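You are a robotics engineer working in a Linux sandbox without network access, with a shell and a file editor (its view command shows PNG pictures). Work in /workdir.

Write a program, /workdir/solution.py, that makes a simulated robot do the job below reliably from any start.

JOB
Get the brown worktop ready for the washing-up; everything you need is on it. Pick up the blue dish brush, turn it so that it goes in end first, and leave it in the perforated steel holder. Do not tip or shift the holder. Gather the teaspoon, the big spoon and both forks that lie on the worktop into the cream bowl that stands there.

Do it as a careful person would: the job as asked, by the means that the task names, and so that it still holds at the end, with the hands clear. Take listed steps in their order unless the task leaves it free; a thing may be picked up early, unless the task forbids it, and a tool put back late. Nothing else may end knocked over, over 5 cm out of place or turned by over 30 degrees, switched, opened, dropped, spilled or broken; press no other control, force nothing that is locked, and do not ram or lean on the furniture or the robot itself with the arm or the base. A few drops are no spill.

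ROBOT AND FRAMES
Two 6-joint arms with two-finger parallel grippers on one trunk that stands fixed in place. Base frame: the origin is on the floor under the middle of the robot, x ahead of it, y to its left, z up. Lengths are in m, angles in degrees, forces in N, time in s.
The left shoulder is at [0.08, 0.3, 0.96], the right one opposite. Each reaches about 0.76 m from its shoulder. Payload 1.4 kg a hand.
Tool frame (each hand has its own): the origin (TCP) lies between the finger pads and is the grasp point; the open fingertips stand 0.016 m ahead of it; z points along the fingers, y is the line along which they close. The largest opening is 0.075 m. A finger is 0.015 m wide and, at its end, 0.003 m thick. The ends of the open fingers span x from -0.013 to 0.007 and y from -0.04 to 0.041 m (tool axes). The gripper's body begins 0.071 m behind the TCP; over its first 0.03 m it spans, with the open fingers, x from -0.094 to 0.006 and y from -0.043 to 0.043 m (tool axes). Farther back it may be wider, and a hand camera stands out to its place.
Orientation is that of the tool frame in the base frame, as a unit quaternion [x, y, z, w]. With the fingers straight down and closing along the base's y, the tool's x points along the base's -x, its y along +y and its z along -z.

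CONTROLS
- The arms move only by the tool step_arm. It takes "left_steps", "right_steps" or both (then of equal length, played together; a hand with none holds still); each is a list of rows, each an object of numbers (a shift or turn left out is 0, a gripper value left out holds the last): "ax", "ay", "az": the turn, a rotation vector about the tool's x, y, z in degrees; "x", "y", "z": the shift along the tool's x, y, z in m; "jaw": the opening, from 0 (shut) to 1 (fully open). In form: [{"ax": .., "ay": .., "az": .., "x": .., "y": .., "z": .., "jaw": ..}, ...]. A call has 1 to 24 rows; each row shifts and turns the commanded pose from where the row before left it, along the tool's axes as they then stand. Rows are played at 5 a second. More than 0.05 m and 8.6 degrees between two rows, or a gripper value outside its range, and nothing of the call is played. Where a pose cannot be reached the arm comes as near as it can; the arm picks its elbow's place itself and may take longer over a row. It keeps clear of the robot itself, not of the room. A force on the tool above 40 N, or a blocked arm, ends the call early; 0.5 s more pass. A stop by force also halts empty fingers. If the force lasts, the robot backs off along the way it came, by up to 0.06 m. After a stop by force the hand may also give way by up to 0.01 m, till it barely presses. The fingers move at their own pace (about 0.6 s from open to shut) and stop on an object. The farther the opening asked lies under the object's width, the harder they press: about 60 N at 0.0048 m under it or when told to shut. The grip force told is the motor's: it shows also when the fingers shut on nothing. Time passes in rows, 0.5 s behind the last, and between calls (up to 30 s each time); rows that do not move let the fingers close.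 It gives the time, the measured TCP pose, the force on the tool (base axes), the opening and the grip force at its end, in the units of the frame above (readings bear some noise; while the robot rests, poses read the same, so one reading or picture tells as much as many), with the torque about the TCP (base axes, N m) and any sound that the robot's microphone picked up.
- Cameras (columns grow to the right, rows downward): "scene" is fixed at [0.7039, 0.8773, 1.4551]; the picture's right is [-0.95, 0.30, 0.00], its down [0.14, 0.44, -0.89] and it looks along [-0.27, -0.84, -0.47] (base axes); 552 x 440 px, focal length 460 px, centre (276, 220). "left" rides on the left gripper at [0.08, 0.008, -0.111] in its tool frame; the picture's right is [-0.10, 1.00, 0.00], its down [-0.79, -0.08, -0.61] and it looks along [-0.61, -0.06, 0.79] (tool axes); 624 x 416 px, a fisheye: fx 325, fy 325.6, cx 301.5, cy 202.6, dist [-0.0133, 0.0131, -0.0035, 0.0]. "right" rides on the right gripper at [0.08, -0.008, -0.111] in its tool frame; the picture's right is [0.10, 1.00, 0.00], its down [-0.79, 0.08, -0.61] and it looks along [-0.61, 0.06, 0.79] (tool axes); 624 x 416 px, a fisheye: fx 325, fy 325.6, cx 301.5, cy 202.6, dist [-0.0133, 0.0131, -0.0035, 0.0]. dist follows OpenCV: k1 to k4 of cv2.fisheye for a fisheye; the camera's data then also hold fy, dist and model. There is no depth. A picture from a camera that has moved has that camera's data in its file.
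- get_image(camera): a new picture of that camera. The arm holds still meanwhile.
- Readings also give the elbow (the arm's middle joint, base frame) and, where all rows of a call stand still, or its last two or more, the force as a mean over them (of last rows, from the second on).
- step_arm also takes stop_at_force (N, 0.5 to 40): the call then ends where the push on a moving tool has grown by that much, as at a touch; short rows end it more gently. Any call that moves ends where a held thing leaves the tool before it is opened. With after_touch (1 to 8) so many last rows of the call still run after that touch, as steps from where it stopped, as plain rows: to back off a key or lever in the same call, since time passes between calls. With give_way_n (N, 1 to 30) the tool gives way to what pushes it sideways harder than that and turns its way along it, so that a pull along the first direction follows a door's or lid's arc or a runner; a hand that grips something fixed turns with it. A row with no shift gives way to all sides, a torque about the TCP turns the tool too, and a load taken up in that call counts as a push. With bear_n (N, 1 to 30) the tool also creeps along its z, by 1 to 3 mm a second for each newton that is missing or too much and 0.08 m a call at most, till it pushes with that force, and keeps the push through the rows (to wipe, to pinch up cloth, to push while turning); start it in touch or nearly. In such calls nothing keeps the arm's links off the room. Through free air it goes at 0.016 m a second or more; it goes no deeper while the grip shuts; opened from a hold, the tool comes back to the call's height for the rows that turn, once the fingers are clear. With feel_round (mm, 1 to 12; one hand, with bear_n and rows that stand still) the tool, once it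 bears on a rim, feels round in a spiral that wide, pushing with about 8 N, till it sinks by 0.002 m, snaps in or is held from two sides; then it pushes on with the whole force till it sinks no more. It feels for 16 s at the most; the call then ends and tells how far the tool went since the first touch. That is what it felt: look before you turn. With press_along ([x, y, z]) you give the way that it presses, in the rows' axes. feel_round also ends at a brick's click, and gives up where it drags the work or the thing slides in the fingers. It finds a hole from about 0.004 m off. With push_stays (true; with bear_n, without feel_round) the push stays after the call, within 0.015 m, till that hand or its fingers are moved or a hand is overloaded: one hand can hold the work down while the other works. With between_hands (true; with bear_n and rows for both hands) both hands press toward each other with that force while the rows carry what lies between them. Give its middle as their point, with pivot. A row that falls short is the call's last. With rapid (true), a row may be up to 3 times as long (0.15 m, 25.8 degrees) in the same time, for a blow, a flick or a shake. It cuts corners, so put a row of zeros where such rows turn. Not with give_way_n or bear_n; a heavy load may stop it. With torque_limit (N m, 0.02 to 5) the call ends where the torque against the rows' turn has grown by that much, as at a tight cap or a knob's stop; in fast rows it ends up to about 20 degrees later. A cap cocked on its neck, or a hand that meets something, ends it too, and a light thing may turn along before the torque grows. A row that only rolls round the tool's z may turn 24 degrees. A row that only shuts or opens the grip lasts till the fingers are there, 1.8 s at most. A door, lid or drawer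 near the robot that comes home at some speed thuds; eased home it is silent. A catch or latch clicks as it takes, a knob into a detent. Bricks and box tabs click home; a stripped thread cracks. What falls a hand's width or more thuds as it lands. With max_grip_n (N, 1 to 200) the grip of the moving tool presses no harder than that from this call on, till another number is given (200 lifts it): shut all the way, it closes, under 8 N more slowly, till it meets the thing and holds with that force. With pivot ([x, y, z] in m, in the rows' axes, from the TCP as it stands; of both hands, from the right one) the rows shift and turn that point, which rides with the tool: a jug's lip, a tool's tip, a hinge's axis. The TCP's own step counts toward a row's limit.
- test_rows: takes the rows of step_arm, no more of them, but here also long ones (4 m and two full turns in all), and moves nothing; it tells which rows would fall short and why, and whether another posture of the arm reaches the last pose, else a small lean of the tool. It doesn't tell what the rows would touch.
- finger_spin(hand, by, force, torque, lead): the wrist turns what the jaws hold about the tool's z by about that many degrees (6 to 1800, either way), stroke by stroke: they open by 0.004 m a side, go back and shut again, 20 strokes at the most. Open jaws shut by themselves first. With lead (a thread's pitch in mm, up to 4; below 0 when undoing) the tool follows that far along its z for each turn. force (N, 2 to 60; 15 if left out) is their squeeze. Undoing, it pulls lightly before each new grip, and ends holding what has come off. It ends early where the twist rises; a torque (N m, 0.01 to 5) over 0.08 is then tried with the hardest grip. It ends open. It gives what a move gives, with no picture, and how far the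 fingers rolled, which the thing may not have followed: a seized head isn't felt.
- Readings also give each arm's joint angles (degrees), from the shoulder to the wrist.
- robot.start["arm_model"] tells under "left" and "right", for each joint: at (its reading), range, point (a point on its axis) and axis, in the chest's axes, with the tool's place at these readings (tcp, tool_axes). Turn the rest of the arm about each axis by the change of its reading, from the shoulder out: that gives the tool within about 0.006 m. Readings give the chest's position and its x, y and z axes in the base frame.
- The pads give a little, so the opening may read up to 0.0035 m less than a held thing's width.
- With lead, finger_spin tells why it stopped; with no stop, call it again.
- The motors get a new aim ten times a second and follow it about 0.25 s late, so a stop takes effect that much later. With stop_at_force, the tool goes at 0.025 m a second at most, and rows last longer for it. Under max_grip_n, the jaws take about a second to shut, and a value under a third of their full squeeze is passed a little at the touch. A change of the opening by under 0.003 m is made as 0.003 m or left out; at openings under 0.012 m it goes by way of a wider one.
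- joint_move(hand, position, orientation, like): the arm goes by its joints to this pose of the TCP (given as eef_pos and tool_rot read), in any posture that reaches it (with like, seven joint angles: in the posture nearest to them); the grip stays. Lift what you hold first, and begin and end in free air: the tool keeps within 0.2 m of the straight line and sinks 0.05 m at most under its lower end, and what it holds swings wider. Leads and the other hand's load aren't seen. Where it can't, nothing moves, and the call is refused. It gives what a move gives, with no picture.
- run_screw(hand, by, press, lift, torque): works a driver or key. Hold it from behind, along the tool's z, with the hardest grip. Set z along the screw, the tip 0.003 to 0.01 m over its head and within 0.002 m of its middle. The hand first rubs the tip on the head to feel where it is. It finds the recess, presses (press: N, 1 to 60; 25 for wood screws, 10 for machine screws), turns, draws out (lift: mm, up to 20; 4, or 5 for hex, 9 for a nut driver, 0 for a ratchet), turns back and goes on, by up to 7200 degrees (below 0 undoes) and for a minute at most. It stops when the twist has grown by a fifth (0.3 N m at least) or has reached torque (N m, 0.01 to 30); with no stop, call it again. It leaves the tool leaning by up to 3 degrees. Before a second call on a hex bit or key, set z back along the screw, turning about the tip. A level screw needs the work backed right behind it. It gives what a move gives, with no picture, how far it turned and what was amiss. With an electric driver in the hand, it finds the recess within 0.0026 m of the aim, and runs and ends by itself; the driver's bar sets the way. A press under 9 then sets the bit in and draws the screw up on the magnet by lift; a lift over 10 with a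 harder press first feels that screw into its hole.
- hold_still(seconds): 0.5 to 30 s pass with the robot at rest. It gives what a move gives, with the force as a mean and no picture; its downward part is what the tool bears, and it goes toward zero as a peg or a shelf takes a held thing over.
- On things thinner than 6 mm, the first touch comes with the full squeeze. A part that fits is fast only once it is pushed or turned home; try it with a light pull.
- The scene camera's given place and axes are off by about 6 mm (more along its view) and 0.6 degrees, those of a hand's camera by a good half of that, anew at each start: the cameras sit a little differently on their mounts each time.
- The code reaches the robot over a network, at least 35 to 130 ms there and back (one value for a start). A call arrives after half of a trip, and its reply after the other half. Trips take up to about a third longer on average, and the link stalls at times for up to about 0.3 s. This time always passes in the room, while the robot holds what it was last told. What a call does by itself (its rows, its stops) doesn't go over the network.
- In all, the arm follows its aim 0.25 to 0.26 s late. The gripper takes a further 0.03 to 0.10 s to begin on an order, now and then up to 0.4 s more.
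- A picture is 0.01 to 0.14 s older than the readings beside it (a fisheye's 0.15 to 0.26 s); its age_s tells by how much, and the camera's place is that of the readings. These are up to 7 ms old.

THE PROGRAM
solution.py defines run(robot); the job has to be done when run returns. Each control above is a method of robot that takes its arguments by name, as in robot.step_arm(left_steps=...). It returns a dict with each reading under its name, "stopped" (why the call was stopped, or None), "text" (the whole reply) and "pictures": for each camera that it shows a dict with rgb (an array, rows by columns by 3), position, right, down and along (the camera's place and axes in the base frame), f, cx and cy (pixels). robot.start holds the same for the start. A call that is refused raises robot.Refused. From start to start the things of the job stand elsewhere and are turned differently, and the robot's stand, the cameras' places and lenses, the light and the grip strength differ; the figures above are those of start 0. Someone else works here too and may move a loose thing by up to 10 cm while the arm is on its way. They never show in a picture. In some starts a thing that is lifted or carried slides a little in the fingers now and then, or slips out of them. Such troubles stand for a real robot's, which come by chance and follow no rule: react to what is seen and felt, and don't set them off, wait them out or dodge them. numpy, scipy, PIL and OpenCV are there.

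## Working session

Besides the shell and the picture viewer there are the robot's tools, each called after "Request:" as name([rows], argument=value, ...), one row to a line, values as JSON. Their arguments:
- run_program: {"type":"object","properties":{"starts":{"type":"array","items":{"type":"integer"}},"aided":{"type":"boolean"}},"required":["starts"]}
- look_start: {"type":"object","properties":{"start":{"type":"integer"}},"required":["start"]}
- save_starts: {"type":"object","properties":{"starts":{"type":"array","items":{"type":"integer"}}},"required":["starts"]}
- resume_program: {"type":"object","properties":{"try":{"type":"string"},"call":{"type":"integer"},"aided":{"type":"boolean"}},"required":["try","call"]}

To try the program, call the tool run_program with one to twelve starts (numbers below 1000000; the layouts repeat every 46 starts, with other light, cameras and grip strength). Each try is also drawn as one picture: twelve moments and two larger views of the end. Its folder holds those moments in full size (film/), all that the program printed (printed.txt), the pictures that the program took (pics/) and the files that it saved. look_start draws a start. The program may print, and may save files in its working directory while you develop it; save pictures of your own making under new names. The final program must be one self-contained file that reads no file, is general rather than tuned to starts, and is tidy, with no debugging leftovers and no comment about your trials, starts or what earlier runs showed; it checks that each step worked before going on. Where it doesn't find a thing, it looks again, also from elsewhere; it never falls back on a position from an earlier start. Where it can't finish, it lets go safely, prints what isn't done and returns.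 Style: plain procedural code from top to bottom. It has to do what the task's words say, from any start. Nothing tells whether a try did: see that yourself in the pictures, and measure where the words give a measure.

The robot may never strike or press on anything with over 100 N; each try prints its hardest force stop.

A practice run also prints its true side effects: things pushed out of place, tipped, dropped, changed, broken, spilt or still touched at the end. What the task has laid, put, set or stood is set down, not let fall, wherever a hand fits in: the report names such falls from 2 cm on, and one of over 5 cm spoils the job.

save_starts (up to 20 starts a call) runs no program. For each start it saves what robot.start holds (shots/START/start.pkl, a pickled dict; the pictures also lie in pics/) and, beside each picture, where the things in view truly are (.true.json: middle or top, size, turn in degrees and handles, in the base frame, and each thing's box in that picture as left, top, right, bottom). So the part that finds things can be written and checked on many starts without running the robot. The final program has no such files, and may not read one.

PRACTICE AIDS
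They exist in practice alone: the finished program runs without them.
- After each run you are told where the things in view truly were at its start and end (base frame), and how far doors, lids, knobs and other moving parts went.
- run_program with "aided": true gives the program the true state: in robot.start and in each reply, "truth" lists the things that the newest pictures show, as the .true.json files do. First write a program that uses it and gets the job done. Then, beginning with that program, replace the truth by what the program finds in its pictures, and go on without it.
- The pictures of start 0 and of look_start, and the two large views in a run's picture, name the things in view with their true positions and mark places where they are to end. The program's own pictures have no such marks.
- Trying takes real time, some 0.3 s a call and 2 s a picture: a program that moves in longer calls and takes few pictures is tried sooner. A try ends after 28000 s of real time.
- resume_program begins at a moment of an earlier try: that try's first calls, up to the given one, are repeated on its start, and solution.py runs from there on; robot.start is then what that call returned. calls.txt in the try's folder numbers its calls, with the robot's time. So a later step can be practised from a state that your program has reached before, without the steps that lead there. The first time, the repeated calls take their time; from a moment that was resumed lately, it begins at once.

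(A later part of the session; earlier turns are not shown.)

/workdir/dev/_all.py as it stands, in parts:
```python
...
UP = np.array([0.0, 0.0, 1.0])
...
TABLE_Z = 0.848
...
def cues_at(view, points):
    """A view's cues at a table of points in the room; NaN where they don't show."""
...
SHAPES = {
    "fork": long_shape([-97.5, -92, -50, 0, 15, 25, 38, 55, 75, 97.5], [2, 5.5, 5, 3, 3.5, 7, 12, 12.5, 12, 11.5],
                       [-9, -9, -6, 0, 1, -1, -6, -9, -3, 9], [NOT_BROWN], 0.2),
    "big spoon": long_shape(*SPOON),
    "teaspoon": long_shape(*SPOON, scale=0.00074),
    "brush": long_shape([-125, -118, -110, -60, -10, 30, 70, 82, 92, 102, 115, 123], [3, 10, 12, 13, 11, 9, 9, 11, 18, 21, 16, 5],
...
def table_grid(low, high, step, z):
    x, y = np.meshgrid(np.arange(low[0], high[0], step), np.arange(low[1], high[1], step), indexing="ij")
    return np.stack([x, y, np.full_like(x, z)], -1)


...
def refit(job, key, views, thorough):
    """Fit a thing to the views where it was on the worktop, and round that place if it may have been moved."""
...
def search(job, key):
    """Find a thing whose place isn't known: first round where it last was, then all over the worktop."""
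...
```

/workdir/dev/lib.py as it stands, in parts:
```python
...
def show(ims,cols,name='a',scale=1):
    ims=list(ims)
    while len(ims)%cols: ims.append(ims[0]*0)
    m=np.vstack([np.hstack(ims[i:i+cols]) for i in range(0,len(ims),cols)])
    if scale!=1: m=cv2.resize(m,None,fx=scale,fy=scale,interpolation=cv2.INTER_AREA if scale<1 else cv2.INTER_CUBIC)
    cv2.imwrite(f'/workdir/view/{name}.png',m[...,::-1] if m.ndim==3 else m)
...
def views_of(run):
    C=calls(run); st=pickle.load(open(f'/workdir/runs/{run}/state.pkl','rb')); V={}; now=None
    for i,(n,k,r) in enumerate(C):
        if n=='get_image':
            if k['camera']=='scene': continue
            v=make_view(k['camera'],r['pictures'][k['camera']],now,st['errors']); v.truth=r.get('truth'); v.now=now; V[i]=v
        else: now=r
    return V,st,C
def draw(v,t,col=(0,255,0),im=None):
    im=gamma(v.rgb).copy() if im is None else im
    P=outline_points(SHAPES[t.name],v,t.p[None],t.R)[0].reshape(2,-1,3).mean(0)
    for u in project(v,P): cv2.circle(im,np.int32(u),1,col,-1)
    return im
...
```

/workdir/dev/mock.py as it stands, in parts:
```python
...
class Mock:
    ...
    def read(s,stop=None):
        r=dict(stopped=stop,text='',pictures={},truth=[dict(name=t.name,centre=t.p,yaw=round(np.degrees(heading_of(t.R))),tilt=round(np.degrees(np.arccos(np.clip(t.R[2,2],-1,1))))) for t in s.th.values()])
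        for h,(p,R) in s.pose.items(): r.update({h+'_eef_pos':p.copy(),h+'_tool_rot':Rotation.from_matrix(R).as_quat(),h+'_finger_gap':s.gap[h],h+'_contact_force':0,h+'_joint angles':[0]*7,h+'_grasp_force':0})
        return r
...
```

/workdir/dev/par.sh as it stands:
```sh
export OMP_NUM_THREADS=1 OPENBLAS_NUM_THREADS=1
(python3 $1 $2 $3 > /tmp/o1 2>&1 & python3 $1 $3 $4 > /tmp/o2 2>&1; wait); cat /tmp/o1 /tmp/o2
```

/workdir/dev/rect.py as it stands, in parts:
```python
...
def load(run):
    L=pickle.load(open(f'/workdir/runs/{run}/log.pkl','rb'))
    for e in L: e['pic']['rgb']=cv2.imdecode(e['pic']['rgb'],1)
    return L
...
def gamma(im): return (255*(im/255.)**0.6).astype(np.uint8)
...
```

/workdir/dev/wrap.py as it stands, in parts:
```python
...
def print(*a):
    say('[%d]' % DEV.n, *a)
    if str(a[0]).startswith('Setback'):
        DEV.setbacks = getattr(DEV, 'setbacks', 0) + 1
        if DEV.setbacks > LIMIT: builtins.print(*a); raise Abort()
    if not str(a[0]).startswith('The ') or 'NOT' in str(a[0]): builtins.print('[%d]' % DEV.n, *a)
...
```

```bash
cd /workdir && cut -c1-140 runs/019_start171/log.txt | sed -n 1,200p | grep -v "at grasp\|lowered\|  place " 
```

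```text
   [60] bowl           0.83/0.47 at [473.  17.]
   [60] holder         0.69/0.53 at [ 713. -243.]
   [60] brush          0.68/0.59 at [ 559. -403.  866.] yaw 3 tilt 0
   [60] salt shaker    0.71/0.52 at [631. 441.]
   [60] teaspoon       0.53/0.49 at [ 496. -163.  854.] yaw -146 tilt 0
   [60] big spoon      0.67/0.74 at [ 510. -283.  857.] yaw 3 tilt 2
   [60] first fork     0.71/0.63 at [516. 337. 853.] yaw -132 tilt 1
   [60] second fork    0.56/0.48 at [637. 106. 854.] yaw 78 tilt 1
   [63] brush          0.94/1.00 at [ 558. -403.  866.] yaw 3 tilt 0
   plan brush right 0 [ 0.06  0.4  -0.03 -0.83 -0.1  -0.27 -0.01  0.    0.2  -0.33 -0.03  0.02] 0.0 0.0
   [67] brush          0.82/0.56 at [ 562. -403.  866.] yaw 3 tilt 0
   [67] teaspoon?      0.03/0.08 at [ 509. -160.  854.] yaw -149 tilt 0
   [70] brush          0.82/0.56 at [ 562. -403.  866.] yaw 2 tilt 1
   gap 0.0175 57.1 [0.9, -0.7, 1.0]
   [83] holder         0.61/1.00 at [ 717. -233.]
   [83] held before    0.00/0.00 at [ 697. -284. 1143.] yaw -95 tilt 75
   [83] held brush     0.73/1.00 at [ 699. -293. 1140.] yaw -95 tilt 81
   [93] holder         0.68/1.00 at [ 717. -225.]
   [93] held before    0.00/0.00 at [ 698. -262. 1147.] yaw -96 tilt 81
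   [93] held brush     0.74/1.00 at [ 698. -260. 1147.] yaw -97 tilt 82
   [98] holder         0.68/1.00 at [ 720. -237.]
   [98] let go         0.00/0.00 at [ 712. -253.  979.] yaw -54 tilt 64
   [108] brush in       0.79/0.54 at [ 720. -264.  948.] yaw -76 tilt 49
   [108] brush loose    0.38/0.51 at [ 704. -471.  868.] yaw 149 tilt 0
   [111] teaspoon       0.63/1.00 at [ 497. -162.  854.] yaw -147 tilt 0
   [111] holder         0.82/0.76 at [ 707. -236.]
   plan teaspoon right 3 [ 0.01  0.02  0.   -0.91  0.23  0.19 -0.01  0.01  0.05] 0.0 0.0
   [115] teaspoon       0.89/1.00 at [ 498. -164.  853.] yaw -146 tilt 0
   [118] teaspoon       0.77/1.00 at [ 497. -166.  853.] yaw -147 tilt 0
   gap 0.0048 56.7 [-3.7, -0.6, -0.1]
   [127] bowl           0.79/0.64 at [474.  16.]
   [131] let go         0.00/0.00 at [469.  21. 891.] yaw -53 tilt 16
   [140] teaspoon in    0.38/1.00 at [462.  32. 895.] yaw -63 tilt 18
   [140] teaspoon loose 0.51/0.65 at [375. -26. 855.] yaw -93 tilt 0
[140] Setback: the teaspoon hasn't come to rest in the bowl.
   [145] teaspoon       0.52/1.00 at [372. -25. 855.] yaw -91 tilt 0
   plan teaspoon right 3 [ 0.01  0.8  -0.04  3.14  0.23 -0.09  0.01 -0.    0.05] 0.0 0.0
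   [149] teaspoon       0.58/1.00 at [381. -25. 855.] yaw -91 tilt 0
   [149] bowl?          0.42/0.78 at [456.  -3.]
   [152] teaspoon       0.37/1.00 at [384. -42. 854.] yaw -91 tilt 0
   [152] bowl?          0.26/0.61 at [471.  -1.]
   gap 0.0 43.9 [-0.4, -1.3, 1.6]
[155] Setback: the teaspoon isn't in the fingers.
   [167] teaspoon in    0.51/0.97 at [460.  31. 893.] yaw 128 tilt 11
   [167] teaspoon loose 0.37/0.73 at [ 381. -199.  851.] yaw -91 tilt 0
   [170] big spoon      0.80/1.00 at [ 512. -285.  856.] yaw 2 tilt 2
   plan big spoon right 0 [ 0.01  0.46  0.    0.42  0.19  0.03 -0.02 -0.01  0.06] 0.0 0.0
   [174] big spoon      0.90/0.61 at [ 512. -285.  856.] yaw 2 tilt 2
   [177] big spoon      0.90/0.58 at [ 511. -284.  856.] yaw 3 tilt 2
   gap 0.0054 56.9 [0.5, 0.4, 3.5]
   [186] bowl           0.95/0.72 at [471.  13.]
   [190] let go         0.00/0.00 at [452.  -1. 910.] yaw 29 tilt 12
   [199] big spoon in   0.46/0.88 at [433.   7. 893.] yaw 30 tilt 21
   [199] big spoon loose 0.49/0.70 at [373.  19. 856.] yaw -94 tilt 0
[199] Setback: the big spoon hasn't come to rest in the bowl.
   [202] big spoon      0.78/0.67 at [376. 131. 856.] yaw 91 tilt 0
   plan big spoon left 3 [ 0.01  0.37 -0.    2.94  0.19  0.05  0.02 -0.    0.06] 0.0 0.0
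   [206] big spoon?     0.11/0.92 at [377. 129. 856.] yaw 89 tilt 0
   [206] bowl           0.73/0.50 at [471.  31.]
   [210] big spoon      0.73/0.67 at [378.  45. 856.] yaw -90 tilt 0
   [210] bowl?          0.23/0.22 at [485.  36.]
   plan big spoon left 3 [-0.03 -0.67  0.    4.51  0.19  0.01  0.    0.02  0.06] 0.0 0.0
   [215] big spoon?     0.20/0.42 at [375.  47. 856.] yaw -87 tilt 0
   [219] big spoon      0.72/0.78 at [348. 153. 856.] yaw 93 tilt 0
   plan big spoon left 3 [ 0.02  0.36 -0.    2.99  0.19  0.03  0.02 -0.    0.06] 0.0 0.0
   [223] big spoon      0.87/0.58 at [375. 214. 857.] yaw 92 tilt 0
   [227] big spoon      0.74/0.69 at [372. 300. 857.] yaw 91 tilt 0
   plan big spoon left 3 [ 0.01  0.34 -0.    2.89  0.19  0.02  0.02 -0.01  0.06] 0.0 0.0
   [231] big spoon?     0.18/0.86 at [374. 307. 857.] yaw 90 tilt 0
[231] Setback: the big spoon doesn't stay in its place.
   [237] big spoon      0.47/1.00 at [378. 305. 856.] yaw 91 tilt 0
   plan big spoon left 3 [0.01 0.3  0.   3.3  0.19 0.07 0.02 0.   0.06] 0.0 0.0
   [241] big spoon?     0.19/0.89 at [380. 307. 856.] yaw 91 tilt 0
   [245] big spoon      0.65/0.69 at [379. 192. 856.] yaw -89 tilt 0
   plan big spoon left 0 [ 0.01  0.36 -0.    5.32  0.18  0.02 -0.01  0.02  0.06] 0.0 0.0
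   [249] big spoon?     0.22/0.50 at [384. 176. 856.] yaw -87 tilt 0
   [253] big spoon      0.74/0.67 at [375. 268. 856.] yaw 91 tilt 0
   plan big spoon left 3 [ 0.01  0.34  0.    3.    0.19  0.01  0.02 -0.    0.06] 0.0 0.0
   [257] big spoon?     0.17/0.83 at [375. 285. 856.] yaw 90 tilt 0
   [261] big spoon      0.57/0.67 at [378. 166. 856.] yaw -87 tilt 0
   plan big spoon left 0 [ 0.01  0.35  0.    5.3   0.19  0.06 -0.01  0.02  0.06] 0.0 0.0
   [265] big spoon?     0.20/0.58 at [375. 163. 856.] yaw -88 tilt 0
[265] Setback: the big spoon doesn't stay in its place.
   [271] big spoon      0.75/0.67 at [378.  45. 856.] yaw -88 tilt 0
   plan big spoon left 3 [-0.03 -0.67 -0.    0.67  0.19 -0.04 -0.02 -0.02  0.06] 0.0 0.0
   [276] big spoon      0.51/0.58 at [380. 167. 856.] yaw 90 tilt 0
   [280] big spoon      0.77/0.67 at [374.  67. 856.] yaw -90 tilt 0
   plan big spoon left 3 [-0.01 -0.27 -0.    0.62  0.19 -0.08 -0.02 -0.01  0.06] 0.0 0.0
   [284] big spoon      0.49/0.69 at [378.  64. 856.] yaw -90 tilt 0
   [287] big spoon      0.44/0.58 at [379.  54. 856.] yaw -92 tilt 0
   gap 0.0 44.0 [1.0, 0.5, 1.2]
[290] Setback: the big spoon isn't in the fingers.
   [302] big spoon in   0.41/0.92 at [439.  -5. 893.] yaw 23 tilt 16
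   [302] big spoon loose 0.20/0.92 at [373. 192. 853.] yaw 95 tilt 2
   [305] first fork     0.94/1.00 at [517. 340. 855.] yaw -132 tilt 0
   plan first fork left 3 [ 0.01  0.06  0.    1.16  0.17 -0.19 -0.01 -0.02  0.06] 0.0 0.0
   [309] first fork     0.94/0.83 at [519. 337. 855.] yaw -133 tilt 0
   [312] first fork     0.92/0.78 at [519. 337. 854.] yaw -134 tilt 0
   gap 0.0061 56.8 [-5.3, -0.9, 1.3]
   STOP call 318 stopped in row 8 (left hand): the held thing left the tool; the commanded pose is now the measured one
[318] Setback: the first fork isn't in the fingers.
   [330] fork loose     0.85/1.00 at [523. 251. 853.] yaw -168 tilt 0
   [333] first fork     0.85/1.00 at [525. 249. 853.] yaw -167 tilt 0
   plan first fork left 3 [ 0.01  0.08  0.    1.    0.17 -0.17 -0.01 -0.02  0.06] 0.0 0.0
   [337] first fork     0.91/0.64 at [525. 251. 853.] yaw -168 tilt 0
   [340] first fork     0.80/0.42 at [526. 254. 853.] yaw -167 tilt 0
   gap 0.006 57.6 [1.7, 0.8, 1.0]
   [350] bowl           0.78/0.58 at [475.  21.]
   [357] let go         0.00/0.00 at [463.   1. 908.] yaw 64 tilt 13
   [366] first fork in  0.54/0.75 at [461.  -9. 902.] yaw 63 tilt 11
   [366] fork loose     0.53/0.60 at [376.  -0. 859.] yaw -93 tilt 0
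   [369] second fork    0.94/1.00 at [636. 109. 859.] yaw 78 tilt 1
   plan second fork left 0 [ 0.01  0.02 -0.37  0.81  0.18 -0.17 -0.02 -0.02  0.06] 0.0 0.0
   [373] second fork    0.86/0.53 at [635. 100. 859.] yaw 77 tilt 2
   [376] second fork    0.86/0.58 at [635. 101. 858.] yaw 77 tilt 2
   gap 0.0 44.4 [2.2, -0.8, 0.6]
[380] Setback: the second fork isn't in the fingers.
[380] aborted
[380] calls 380 real 1062 s cpu 167
```

```bash
cd /workdir && cut -c1-140 runs/019_start169/log.txt | grep -v "at grasp" 
```

```text
   [60] bowl           0.84/0.47 at [475. -55.]
   [60] holder         0.77/0.59 at [ 669. -272.]
   [60] brush          0.77/0.55 at [ 522. -464.  868.] yaw 7 tilt 0
   [60] salt shaker    0.76/0.62 at [747. 340.]
   [60] teaspoon       0.58/0.70 at [ 459. -246.  858.] yaw -45 tilt 2
   [60] big spoon      0.67/0.64 at [ 515. -388.  858.] yaw -0 tilt 0
   [60] first fork     0.71/0.53 at [581. 300. 857.] yaw -113 tilt 1
   [60] second fork    0.46/0.47 at [639. -33. 856.] yaw 81 tilt 1
   [63] brush          0.92/1.00 at [ 521. -461.  868.] yaw 7 tilt 0
   plan brush right 0 [ 0.06  0.34 -0.05 -0.22  0.23 -0.08 -0.    0.    0.4  -0.11 -0.03  0.01] 0.0 0.0
   [67] brush          0.83/0.58 at [ 525. -463.  868.] yaw 7 tilt 0
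   [70] brush          0.83/0.58 at [ 524. -463.  868.] yaw 7 tilt 1
   gap 0.0175 51.5 [2.5, -0.2, 3.4]
   STOP call 78 stopped in row 4 (right hand): the held thing left the tool; the commanded pose is now the measured one
[78] Setback: the brush isn't in the fingers.
   [87] brush loose    0.58/0.50 at [ 484. -438.  869.] yaw 35 tilt 155
   [90] brush          0.50/0.78 at [ 477. -440.  870.] yaw 37 tilt 147
   plan brush right 0 [ 0.04  0.45  0.29  2.49 -0.1   0.27 -0.02 -0.03  0.14  0.24 -0.04 -0.  ] 0.02 0.9
   [94] brush          0.86/0.42 at [ 477. -442.  871.] yaw 35 tilt 153
   [97] brush          0.87/0.42 at [ 477. -440.  871.] yaw 35 tilt 153
   gap 0.0143 52.0 [-3.5, 0.9, 0.8]
   [110] holder         0.78/1.00 at [ 670. -272.]
   [110] held before    0.00/0.00 at [ 652. -307. 1148.] yaw -134 tilt 90
   [110] held brush     0.61/0.83 at [ 648. -317. 1211.] yaw -163 tilt 84
   place [ 2.69  0.12 -0.04 -0.02  0.    0.29 -0.11 -0.04  0.01] 5.58 0.067
[110] Setback: the brush doesn't go into the holder as it is held.
   lowered [10.02 -2.66  7.04] [4.1, -1.9, 1.8]
   [114] let go         0.00/0.00 at [ 548. -429.  875.] yaw 9 tilt 153
   [126] brush loose    0.76/1.00 at [ 547. -433.  868.] yaw -3 tilt 106
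   [129] brush          0.81/1.00 at [ 546. -434.  867.] yaw -4 tilt 105
   plan brush right 0 [ 0.06  0.32 -0.15 -1.24  0.02  0.19 -0.01 -0.    0.31  0.17 -0.03 -0.01] 0.0 0.0
   [133] brush          0.64/0.61 at [ 552. -434.  867.] yaw -4 tilt 103
   [136] brush          0.59/0.61 at [ 556. -431.  867.] yaw -3 tilt 97
   gap 0.0106 51.8 [-1.9, 0.4, 0.2]
   [151] holder         0.61/1.00 at [ 672. -268.]
   [151] held before    0.00/0.00 at [ 667. -256. 1150.] yaw -17 tilt 88
   [151] held brush     0.83/1.00 at [ 671. -261. 1135.] yaw -25 tilt 87
   place [-1.44  0.03  0.09 -0.    0.    0.37  0.09 -0.03  0.01] 0.0 0.023
   lowered [-1.24 -0.45 -0.6 ] [-10.8, -1.4, -1.6]
   [159] let go         0.00/0.00 at [ 682. -256.  969.] yaw -9 tilt 84
   [170] brush in       0.83/0.64 at [ 691. -274.  951.] yaw -13 tilt 48
   [170] brush loose    0.19/0.74 at [ 894. -313.  868.] yaw 166 tilt 0
   [173] teaspoon       0.60/1.00 at [ 458. -241.  857.] yaw -44 tilt 2
   plan teaspoon right 0 [ 0.    0.04 -0.    1.89  0.23 -0.11  0.   -0.01  0.05] 0.0 0.0
   [177] teaspoon       0.68/0.69 at [ 462. -247.  857.] yaw -47 tilt 2
   [180] teaspoon       0.69/0.81 at [ 465. -247.  857.] yaw -45 tilt 3
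   [180] holder         0.51/0.22 at [ 666. -276.]
   gap 0.0046 52.2 [1.3, 0.4, 2.5]
   [190] bowl           0.91/0.75 at [475. -57.]
   place [ 1.86  0.23 -0.11  0.   -0.01  0.05] 0.0 0.004
   lowered [-0.69  2.74  0.08] [-7.7, -6.4, -1.4]
   [195] let go         0.00/0.00 at [477. -63. 896.] yaw 107 tilt 15
   [204] teaspoon in    0.48/1.00 at [481. -75. 893.] yaw 110 tilt 34
   [204] teaspoon loose 0.22/0.75 at [387.  72. 855.] yaw -86 tilt 0
   [207] big spoon      0.84/1.00 at [ 513. -385.  859.] yaw 4 tilt 2
   plan big spoon right 0 [-0.    0.3   0.    0.28  0.19  0.01 -0.02 -0.01  0.06] 0.0 0.0
   [211] big spoon      0.88/0.69 at [ 515. -384.  860.] yaw 4 tilt 2
   [214] big spoon      0.92/0.67 at [ 515. -381.  860.] yaw 4 tilt 2
   gap 0.0067 51.5 [-3.4, -0.1, 3.5]
   [222] bowl           0.94/0.81 at [479. -54.]
   place [ 0.39  0.19  0.01 -0.02 -0.01  0.06] 0.0 0.002
   lowered [ 2.44 -0.28  6.96] [-5.7, -2.8, -1.6]
   [228] let go         0.00/0.00 at [460. -63. 915.] yaw 22 tilt 10
   [237] big spoon in   0.51/0.89 at [442. -64. 893.] yaw 22 tilt 21
   [237] big spoon loose 0.60/0.75 at [379.  -9. 857.] yaw 91 tilt 0
[237] Setback: the big spoon hasn't come to rest in the bowl.
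   [240] big spoon      0.57/0.67 at [380. 121. 857.] yaw 91 tilt 0
   plan big spoon right 0 [ 0.01  0.36 -0.    1.21  0.18 -0.06 -0.01 -0.02  0.06] 0.0 0.0
   [244] big spoon?     0.27/0.56 at [378. 119. 857.] yaw 87 tilt 0
   [248] big spoon      0.57/1.00 at [372. 125. 857.] yaw 91 tilt 0
   plan big spoon left 3 [ 0.01  0.58 -0.    2.89  0.19  0.05  0.02 -0.    0.06] 0.0 0.0
   [252] big spoon?     0.16/0.75 at [370. 130. 857.] yaw 90 tilt 0
   [256] big spoon?     0.10/1.00 at [375. 130. 857.] yaw 94 tilt 0
[256] Setback: the big spoon doesn't show where it was.
   [266] first fork?    0.02/0.04 at [580. 287. 857.] yaw -114 tilt 1
   [266] big spoon loose 0.46/0.47 at [381. -74. 858.] yaw -90 tilt 0
   [271] big spoon      0.54/1.00 at [372. -97. 858.] yaw -92 tilt 0
   plan big spoon right 3 [ 0.02  0.6  -0.04  3.53  0.19  0.    0.02  0.01  0.06] 0.0 0.0
   [275] big spoon      0.63/0.75 at [377.  14. 858.] yaw -91 tilt 1
   [279] big spoon      0.58/1.00 at [374.   7. 858.] yaw -91 tilt 1
   plan big spoon left 0 [ 0.    0.77 -0.    5.52  0.19  0.05 -0.02  0.02  0.06] 0.0 0.0
   [283] big spoon?     0.19/0.64 at [378.   0. 858.] yaw -90 tilt 1
   [287] big spoon      0.60/1.00 at [373.  11. 858.] yaw -93 tilt 1
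   plan big spoon left 0 [-0.    0.59  0.    5.68  0.18  0.01 -0.02  0.01  0.06] 0.0 0.0
   [291] big spoon?     0.21/0.53 at [379.   9. 858.] yaw -91 tilt 1
   [295] big spoon?     0.14/0.67 at [382.  17. 858.] yaw -88 tilt 1
[295] Setback: the big spoon doesn't show where it was.
   [304] second fork?   0.18/0.11 at [650. -30. 857.] yaw 77 tilt 1
   [304] big spoon in   0.53/0.87 at [441. -61. 897.] yaw 21 tilt 23
   [304] big spoon loose 0.19/0.74 at [383. 151. 856.] yaw -88 tilt 0
   [307] first fork     0.92/1.00 at [583. 303. 857.] yaw -113 tilt 1
   plan first fork left 0 [0.   0.01 0.09 4.13 0.18 0.34 0.01 0.02 0.06] 0.0 0.0
   [312] first fork     0.75/0.50 at [581. 300. 857.] yaw -112 tilt 1
   [312] salt shaker?   0.03/0.10 at [739. 335.]
   [315] first fork     0.72/0.33 at [572. 277. 857.] yaw -112 tilt 1
   [319] first fork     0.82/0.92 at [580. 298. 857.] yaw -113 tilt 1
   plan first fork left 3 [ 0.01  0.51 -0.    1.59  0.16 -0.18  0.   -0.02  0.06] 0.0 0.0
   [323] first fork     0.86/0.92 at [581. 299. 857.] yaw -112 tilt 1
   [326] first fork     0.84/0.92 at [583. 302. 857.] yaw -113 tilt 1
   gap 0.0066 52.6 [3.5, -1.6, 5.0]
   [333] bowl           0.58/0.67 at [472. -59.]
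   place [ 1.56  0.16 -0.18  0.   -0.02  0.06] 0.0 0.007
   lowered [-1.59  1.29  3.35] [-0.3, 1.1, -1.1]
   [340] let go         0.00/0.00 at [472. -81. 916.] yaw 90 tilt 14
   [350] first fork in  0.56/0.60 at [474. -83. 904.] yaw 89 tilt 16
   [350] fork loose     0.58/0.60 at [374.  58. 859.] yaw 92 tilt 0
[350] Setback: the first fork hasn't come to rest in the bowl.
   [355] first fork     0.58/1.00 at [374.  58. 859.] yaw 90 tilt 0
   plan first fork left 3 [ 0.01  0.57  0.    1.68  0.16 -0.13  0.01 -0.02  0.06] 0.0 0.0
   [359] first fork?    0.20/0.69 at [377.  56. 859.] yaw 93 tilt 0
   [363] first fork?    0.10/1.00 at [378.  59. 859.] yaw 93 tilt 0
[363] Setback: the first fork doesn't show where it was.
   [372] fork loose     0.25/0.41 at [ 373. -164.  860.] yaw 89 tilt 0
   [407] fork loose     0.28/0.47 at [380.  20. 836.] yaw -89 tilt 172
[407] Setback: the first fork is nowhere to be seen.
[407] aborted
[407] calls 407 real 1226 s cpu 200
```

```bash
cd /workdir/dev && cat > t_edge.py <<'E'
from lib import *
ims=[]
for a in sys.argv[1:]:
    run,n,c=a.split(':'); n=int(n); V,st,C=views_of(run)
    R=[(k,t,th,d) for m,k,t,th,d in st['reports'] if m==n]; vs=[V[i] for i in sorted(V) if i<=n][-int(c):]
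    for v in vs:
        im=gamma(v.rgb).copy()
        for k,t,_,_ in R: draw(v,t,(0,255,0) if k.endswith(' in') else (255,0,0),im)
        ims.append(im); ims.append(np.uint8(np.clip(np.nan_to_num(v.cues[...,:1])*85+40,0,255)).repeat(3,2))
show(ims,2,scale=1)
E
python3 t_edge.py 019_start171:202:1 019_start169:237:2
```

```text
(no output)
```

View /workdir/view/a.png

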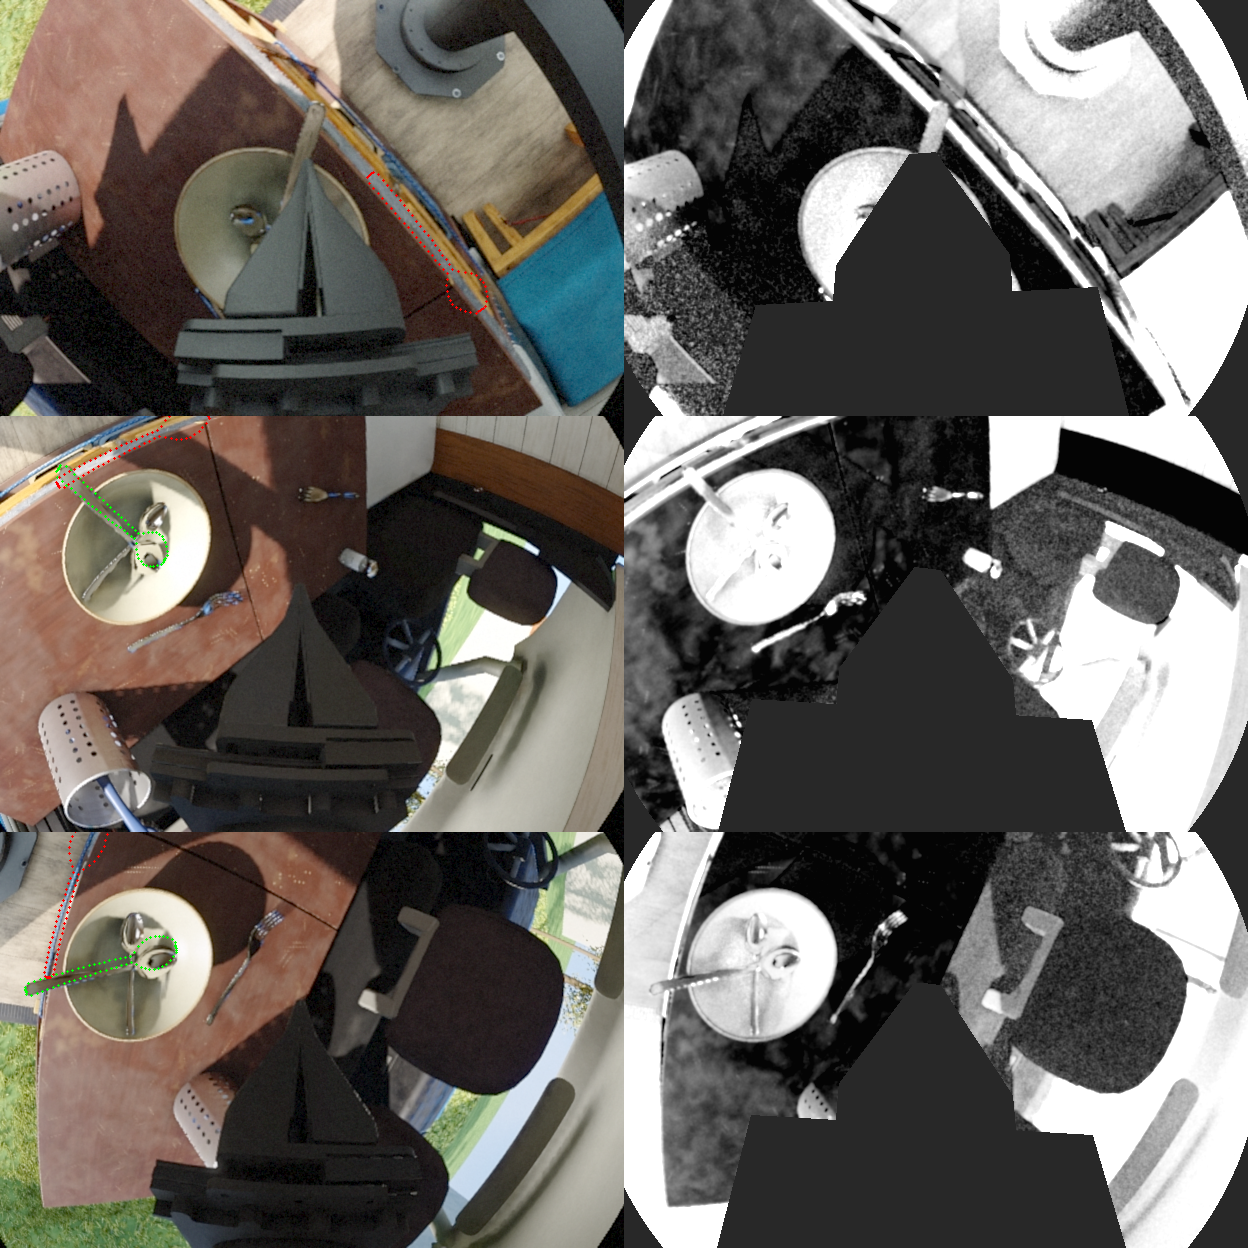

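```bash
cd /workdir && sed -n '/big spoon loose/,$p' runs/019_start165/log.txt | cut -c1-140 | head -60; cd dev; cat > t_top2.py <<'E'
from lib import *
ims=[]
for run in sys.argv[1:]:
    V,st,C=views_of(run); vs=[V[i] for i in sorted(V) if i<=60]
    G=table_grid([0.25,-0.8],[0.9,0.8],0.003,TABLE_Z)
    vals=np.array([cues_at(v,G)[...,0] for v in vs]); 
    m=np.nanmedian(vals,0)
    ims.append(np.uint8(np.clip(np.nan_to_num(m)*85+40,0,255))[::-1,::-1])
show(ims,2,scale=1.15)
E
python3 t_top2.py 019_start171 019_start169 019_start146 019_start157 018_start116 018_start113 2>/dev/null
```

```text
   [169] big spoon loose 0.21/0.29 at [684.   9. 857.] yaw 62 tilt 0
   [173] first fork     0.88/1.00 at [503. 332. 859.] yaw 106 tilt 1
   plan first fork left 3 [ 0.01  0.8  -0.    1.82  0.17 -0.21  0.01 -0.02  0.07] 0.0 0.0
   [177] first fork     0.80/1.00 at [499. 339. 859.] yaw 105 tilt 1
   [180] first fork     0.75/1.00 at [501. 337. 859.] yaw 106 tilt 1
   at grasp [-0.03  1.24 -3.25] [1.1, 1.7, 2.4]
   gap 0.0056 56.4 [1.4, 1.4, 2.7]
   [189] bowl           0.41/0.61 at [571.   2.]
   place [ 1.9   0.15 -0.1   0.01 -0.02  0.07] 0.0 0.016
   lowered [ 0.78 -0.05  4.05] [7.0, -3.2, 0.9]
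   [194] bowl           0.50/0.42 at [632. 118.]
   [198] bowl           0.52/0.81 at [709. 124.]
   place [ 1.93  0.18 -0.57  0.   -0.02  0.07] 0.0 0.078
   [201] bowl           0.49/0.81 at [789.  -2.]
   place [ 2.02  0.47 -1.6  -0.1  -0.02  0.07] 0.0 0.149
   [204] bowl           0.53/0.58 at [803.  -7.]
   place [ 1.87  0.24 -1.5  -0.09 -0.04  0.06] 0.02 0.015
   lowered [ 2.39 -2.63 40.56] [-3.5, 1.6, 4.9]
   [210] bowl           0.66/0.36 at [ 707. -105.]
   place [ 1.37 -0.   -1.66 -0.09 -0.03  0.08] 0.02 0.137
[210] Setback: the first fork can't be lined up with the bowl.
   lowered [-1.48  2.14 -0.78] [-0.8, -1.0, 1.8]
   [212] let go         0.00/0.00 at [538. 172. 862.] yaw 173 tilt 7
   [224] fork loose     0.73/1.00 at [538. 170. 855.] yaw 172 tilt 0
   [227] first fork     0.79/1.00 at [538. 171. 856.] yaw 172 tilt 0
   plan first fork left 3 [ 0.01  0.17  0.02  1.36  0.26 -1.15 -0.04  0.02  0.1 ] 0.0 0.0
   [231] first fork     0.76/0.86 at [540. 168. 856.] yaw 172 tilt 1
   [234] first fork     0.80/0.86 at [541. 170. 856.] yaw 172 tilt 0
   at grasp [0.23 1.34 0.98] [-3.0, 0.3, 1.6]
   gap 0.0059 56.6 [-6.5, 1.6, 0.3]
   [244] bowl           0.59/0.31 at [587. -43.]
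   place [ 0.6   0.14 -0.66 -0.02 -0.01  0.08] 0.0 0.135
   [247] bowl           0.37/0.56 at [573. -47.]
   place [ 0.64  0.16 -0.6  -0.02 -0.    0.07] 0.0 0.015
   lowered [-2.53  0.44  4.35] [-2.3, 0.9, 0.5]
   [251] bowl?          0.25/0.58 at [555. -46.]
   [251] let go         0.00/0.00 at [550. -52. 927.] yaw 37 tilt 35
   [260] bowl           0.98/1.00 at [591. -14.]
   [260] first fork in  0.47/0.23 at [626.   6. 910.] yaw 22 tilt 15
   [260] fork loose     0.20/0.45 at [329. -33. 859.] yaw 93 tilt 0
   [266] second fork    0.75/1.00 at [498. 129. 857.] yaw -0 tilt 1
   plan second fork left 0 [ 0.    0.75  0.   -0.61  0.17 -0.04 -0.02  0.01  0.06] 0.0 0.0
   [270] second fork    0.65/0.89 at [502. 130. 857.] yaw -0 tilt 2
   [270] bowl           0.55/0.67 at [603.  38.]
   [273] second fork    0.70/0.64 at [504. 132. 857.] yaw -1 tilt 2
   [273] bowl           0.46/0.42 at [584.  77.]
   at grasp [-0.95  1.82 -3.49] [-3.8, 0.8, 1.6]
   gap 0.0063 56.7 [-3.6, 0.4, 1.0]
   [280] bowl           0.49/0.94 at [578.  -2.]
   place [-0.68  0.18  0.03 -0.02  0.01  0.06] 0.0 0.079
   [283] bowl           0.50/0.94 at [575.  -6.]
   place [-0.69  0.17  0.02 -0.02  0.02  0.06] 0.0 0.006
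   lowered [1.89 0.58 1.48] [-1.0, 0.5, 0.2]
   [287] let go         0.00/0.00 at [559.   9. 914.] yaw -40 tilt 10
   [296] second fork in 0.62/0.54 at [554.  17. 898.] yaw -34 tilt 26
   [296] fork loose     0.28/0.33 at [374. -59. 859.] yaw -136 tilt 0
   [302] teaspoon loose 0.18/0.30 at [452. -92. 855.] yaw -4 tilt 0
   [302] big spoon loose 0.20/0.42 at [547. -70. 857.] yaw 141 tilt 0
   [302] fork loose     0.19/0.29 at [529. -81. 859.] yaw -135 tilt 0
   [302] fork loose     0.19/0.29 at [529. -81. 859.] yaw -135 tilt 0
```

View /workdir/view/a.png

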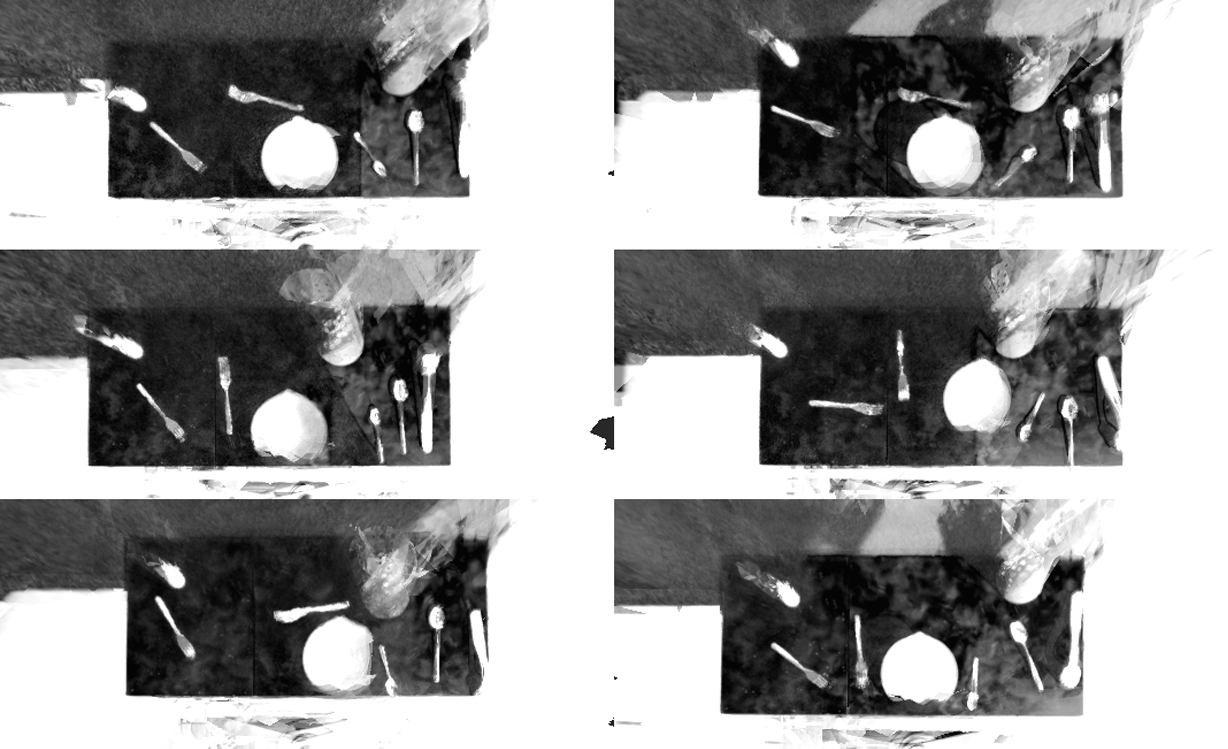

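```bash
cd /workdir/dev && cat > t_b2.py <<'E'
from lib import *
run=sys.argv[1]; V,st,C=views_of(run); ims=[]
for n in map(int,sys.argv[2:]):
    v=V[n]; im=gamma(v.rgb).copy()
    for m,k,t,th,d in st['reports']:
        if m==n and k.startswith('bowl'): draw(v,t,(255,0,0),im)
    ims+= [im,np.uint8(np.clip(np.nan_to_num(v.cues[...,:1])*85+40,0,255)).repeat(3,2)]
show(ims,4,scale=.62)
E
python3 t_b2.py 019_start165 189 194 198 270 273 280; grep -h "bowl " ../runs/01[89]_*/log.txt | grep -v Setback | awk '{split($3,a,"/"); print a[1]}' | sort -n | awk '{a[NR]=$1} END{print NR, a[int(NR*.05)], a[int(NR*.1)], a[int(NR*.25)], a[int(NR*.5)]}'; grep "bowl" ../runs/019_*/log.txt | grep -v "Setback\|start165\|in the bowl" | awk '{split($4,a,"/"); if (a[1]<0.7) print}' | cut -c9-90
```

```text
138 0.49 0.54 0.69 0.82
019_start126/log.txt:   [175] bowl           0.46/0.67 at [533. -50.]
019_start126/log.txt:   [178] bowl?          0.13/0.56 at [522. -55.]
019_start126/log.txt:   [186] bowl           0.60/0.75 at [541. -57.]
019_start126/log.txt:   [219] bowl           0.56/0.67 at [541. -44.]
019_start126/log.txt:   [226] bowl           0.61/0.42 at [441.  -1.]
019_start126/log.txt:   [230] bowl           0.69/0.78 at [537. -58.]
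019_start126/log.txt:   [233] bowl           0.61/0.67 at [543. -54.]
019_start146/log.txt:   [181] bowl           0.64/0.75 at [417.  41.]
019_start150/log.txt:   [172] bowl?          0.43/0.72 at [516. -68.]
019_start150/log.txt:   [182] bowl           0.61/0.92 at [530. -61.]
019_start150/log.txt:   [243] bowl           0.55/0.78 at [529. -70.]
019_start154/log.txt:   [148] bowl?          0.31/0.17 at [473.  36.]
019_start157/log.txt:   [261] bowl           0.57/0.83 at [ 489. -132.]
019_start157/log.txt:   [299] bowl           0.55/0.72 at [ 491. -135.]
019_start163/log.txt:   [192] bowl           0.52/0.64 at [461. -64.]
019_start169/log.txt:   [333] bowl           0.58/0.67 at [472. -59.]
019_start171/log.txt:   [149] bowl?          0.42/0.78 at [456.  -3.]
019_start171/log.txt:   [152] bowl?          0.26/0.61 at [471.  -1.]
019_start171/log.txt:   [210] bowl?          0.23/0.22 at [485.  36.]
```

View /workdir/view/a.png

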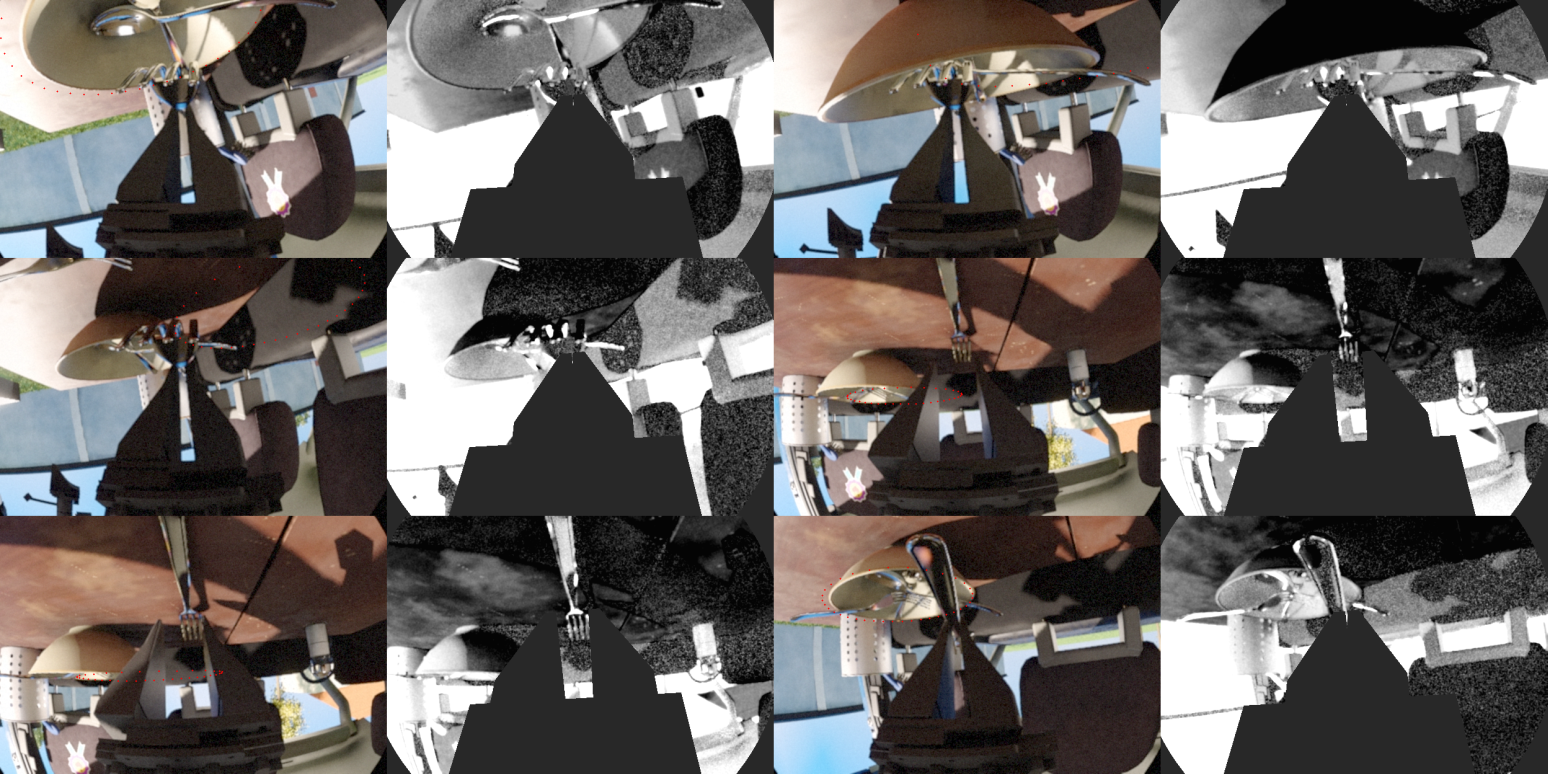

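```bash
cd /workdir/dev && cat > t_elev.py <<'E'
from lib import *
RS=sorted(os.path.basename(d) for d in glob.glob('/workdir/runs/01[89]_*'))[int(sys.argv[1]):int(sys.argv[2])]
out=[]
for run in RS:
    V,st,C=views_of(run); R=st['reports']; first=R[7][3]
    for n,v in V.items():
        if n<=60: continue
        prev=[r for r in R if r[0]<n][-1]; th=dict(prev[3]); done=prev[4]
        for key in 'bowl','holder':
            ref=first[key]
            if np.linalg.norm(v.place-ref.p)>.4: continue
            job=SimpleNamespace(things={**th,'bowl':first['bowl'],'holder':first['holder']},done=[d for d in done if d in th])
            d=v.place-ref.p-SHAPES[key].height*UP; t=refit(job,key,[v],False)
            out.append((run,n,key,np.degrees(np.arctan2(d[2],np.hypot(*d[:2]))),d[2],np.hypot(*d[:2]),t.fit,t.seen,np.linalg.norm(t.p-ref.p)))
pickle.dump(out,open(f'/tmp/elev{sys.argv[1]}.pkl','wb'))
E
time bash par.sh t_elev.py 0 12 23; cat > t_elev2.py <<'E'
import pickle,numpy as np
O=pickle.load(open('/tmp/elev0.pkl','rb'))+pickle.load(open('/tmp/elev12.pkl','rb'))
for key in 'bowl','holder':
    A=np.array([o[3:] for o in O if o[2]==key]); print(key,len(A))
    for lo,hi in (-90,0),(0,10),(10,20),(20,30),(30,40),(40,55),(55,91):
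        B=A[(A[:,0]>=lo)&(A[:,0]<hi)]; G=B[B[:,3]>.45]
        if len(G): print(f' elev {lo:3d}..{hi} n {len(B):3d} accepted {len(G):3d} fit p10/50 {np.percentile(G[:,3],[10,50]).round(2)} err p50/90/max {(np.percentile(G[:,5],[50,90,100])*1e3).round()} n>15mm {(G[:,5]>.015).sum()} their fits {np.sort(G[G[:,5]>.015][:,3])[::-1][:5].round(2)} seen {G[G[:,5]>.015][:,4][:5].round(2)}')
E
python3 t_elev2.py
```

```text
bowl 634
 elev -90..0 n   3 accepted   1 fit p10/50 [0.47 0.47] err p50/90/max [77. 77. 77.] n>15mm 1 their fits [0.47] seen [0.44]
 elev   0..10 n  33 accepted  19 fit p10/50 [0.46 0.51] err p50/90/max [14. 33. 81.] n>15mm 8 their fits [0.76 0.54 0.53 0.52 0.49] seen [0.31 0.19 0.25 0.25 0.22]
 elev  10..20 n 113 accepted  75 fit p10/50 [0.55 0.75] err p50/90/max [ 5. 12. 15.] n>15mm 1 their fits [0.54] seen [0.72]
 elev  20..30 n  77 accepted  57 fit p10/50 [0.59 0.77] err p50/90/max [ 4.  9. 14.] n>15mm 0 their fits [] seen []
 elev  30..40 n  77 accepted  58 fit p10/50 [0.69 0.9 ] err p50/90/max [ 4.  7. 11.] n>15mm 0 their fits [] seen []
 elev  40..55 n 147 accepted 121 fit p10/50 [0.67 0.9 ] err p50/90/max [ 3.  8. 15.] n>15mm 1 their fits [0.7] seen [0.56]
 elev  55..91 n 184 accepted 178 fit p10/50 [0.78 0.93] err p50/90/max [ 4.  8. 14.] n>15mm 0 their fits [] seen []
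holder 331
 elev -90..0 n 100 accepted  55 fit p10/50 [0.53 0.64] err p50/90/max [ 5. 10. 17.] n>15mm 1 their fits [0.5] seen [0.6]
 elev   0..10 n 118 accepted  79 fit p10/50 [0.56 0.7 ] err p50/90/max [ 4.  8. 13.] n>15mm 0 their fits [] seen []
 elev  10..20 n  23 accepted  15 fit p10/50 [0.61 0.72] err p50/90/max [3. 6. 9.] n>15mm 0 their fits [] seen []
 elev  20..30 n  32 accepted  24 fit p10/50 [0.76 0.86] err p50/90/max [3. 5. 6.] n>15mm 0 their fits [] seen []
 elev  30..40 n  30 accepted  26 fit p10/50 [0.6  0.83] err p50/90/max [3. 5. 9.] n>15mm 0 their fits [] seen []
 elev  40..55 n  11 accepted   5 fit p10/50 [0.8  0.92] err p50/90/max [3. 7. 9.] n>15mm 0 their fits [] seen []
 elev  55..91 n  17 accepted   4 fit p10/50 [0.7  0.86] err p50/90/max [ 4. 15. 19.] n>15mm 1 their fits [0.63] seen [0.32]
real	0m12.313s
user	0m22.052s
sys	0m1.218s
```

```bash
cd /workdir && tail -9 runs/019_start171/log.txt | cut -c1-140; cd dev; cat > t_gr.py <<'E'
from lib import *
import re
rows=[]
for d in sorted(glob.glob('/workdir/runs/01[489]_*')):
    L=open(d+'/log.txt').read().split('\n'); plan=None
    for i,l in enumerate(L):
        m=re.match(r'   plan (teaspoon|big spoon|first fork|second fork) (\w+) \d \[(.*?)\]',l)
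        if m: plan=(m[1],m[2],np.array(m[3].split(),float))
        if l.startswith('   plan brush'): plan=None
        if 'at grasp' in l and plan:
            dz=np.array(re.search(r'\[(.*?)\]',l)[1].split(),float); gap=float(L[i+1].split()[1]); zs=[float(re.search(r'at \[(.*?)\]',x)[1].split()[2]) for x in L[i-6:i] if plan[0] in x and ' at [' in x]
            rows.append((d[14:],plan[0],plan[1],plan[2][:3],dz,gap,zs[-1]))
print(len(rows))
for r in rows:
    if abs(r[3][2])>.12 or r[5]<.0035: print(*r)
A=np.array([r[4] for r in rows]); print('dz pct',np.percentile(A[:,2],[0,10,50,90,100]))
E
python3 t_gr.py; cat > t_b3.py <<'E'
from lib import *
run=sys.argv[1]; V,st,C=views_of(run); ims=[]
for n in map(int,sys.argv[2:]):
    v=V[n]; im=gamma(v.rgb).copy()
    for m,k,t,th,d in st['reports']:
        if m==n: draw(v,t,(0,255,0),im)
    ims+= [im]
show(ims,2,scale=1)
E
python3 t_b3.py 019_start171 373 376
```

```text
   [369] second fork    0.94/1.00 at [636. 109. 859.] yaw 78 tilt 1
   plan second fork left 0 [ 0.01  0.02 -0.37  0.81  0.18 -0.17 -0.02 -0.02  0.06] 0.0 0.0
   [373] second fork    0.86/0.53 at [635. 100. 859.] yaw 77 tilt 2
   [376] second fork    0.86/0.58 at [635. 101. 858.] yaw 77 tilt 2
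   at grasp [ 0.62  1.32 -6.57] [-8.7, 2.3, -1.6]
   gap 0.0 44.4 [2.2, -0.8, 0.6]
[380] Setback: the second fork isn't in the fingers.
[380] aborted
[380] calls 380 real 1062 s cpu 167
137
014_start32 second fork left [ 0.    0.41 -0.21] [-0.72 -2.25 -3.5 ] 0.0063 860.0
018_start114 second fork left [ 0.01  0.01 -0.28] [-0.71  0.87 -5.68] 0.006 857.0
018_start122 second fork left [ 0.01 -0.   -0.39] [-0.77  1.22 -3.11] 0.0019 856.0
019_start147 first fork left [ 0.   -0.1   0.29] [ 2.14  0.86 -2.22] 0.006 857.0
019_start167 second fork left [ 0.01  0.02 -0.2 ] [ 0.89 -0.3   0.39] 0.0059 857.0
019_start171 teaspoon right [ 0.01  0.8  -0.04] [-0.42 -0.83 -3.69] 0.0 854.0
019_start171 big spoon left [-0.01 -0.27 -0.  ] [ 0.65 -0.83 -5.05] 0.0 856.0
019_start171 second fork left [ 0.01  0.02 -0.37] [ 0.62  1.32 -6.57] 0.0 858.0
dz pct [-7.56 -4.64 -2.61  0.49  2.13]
```

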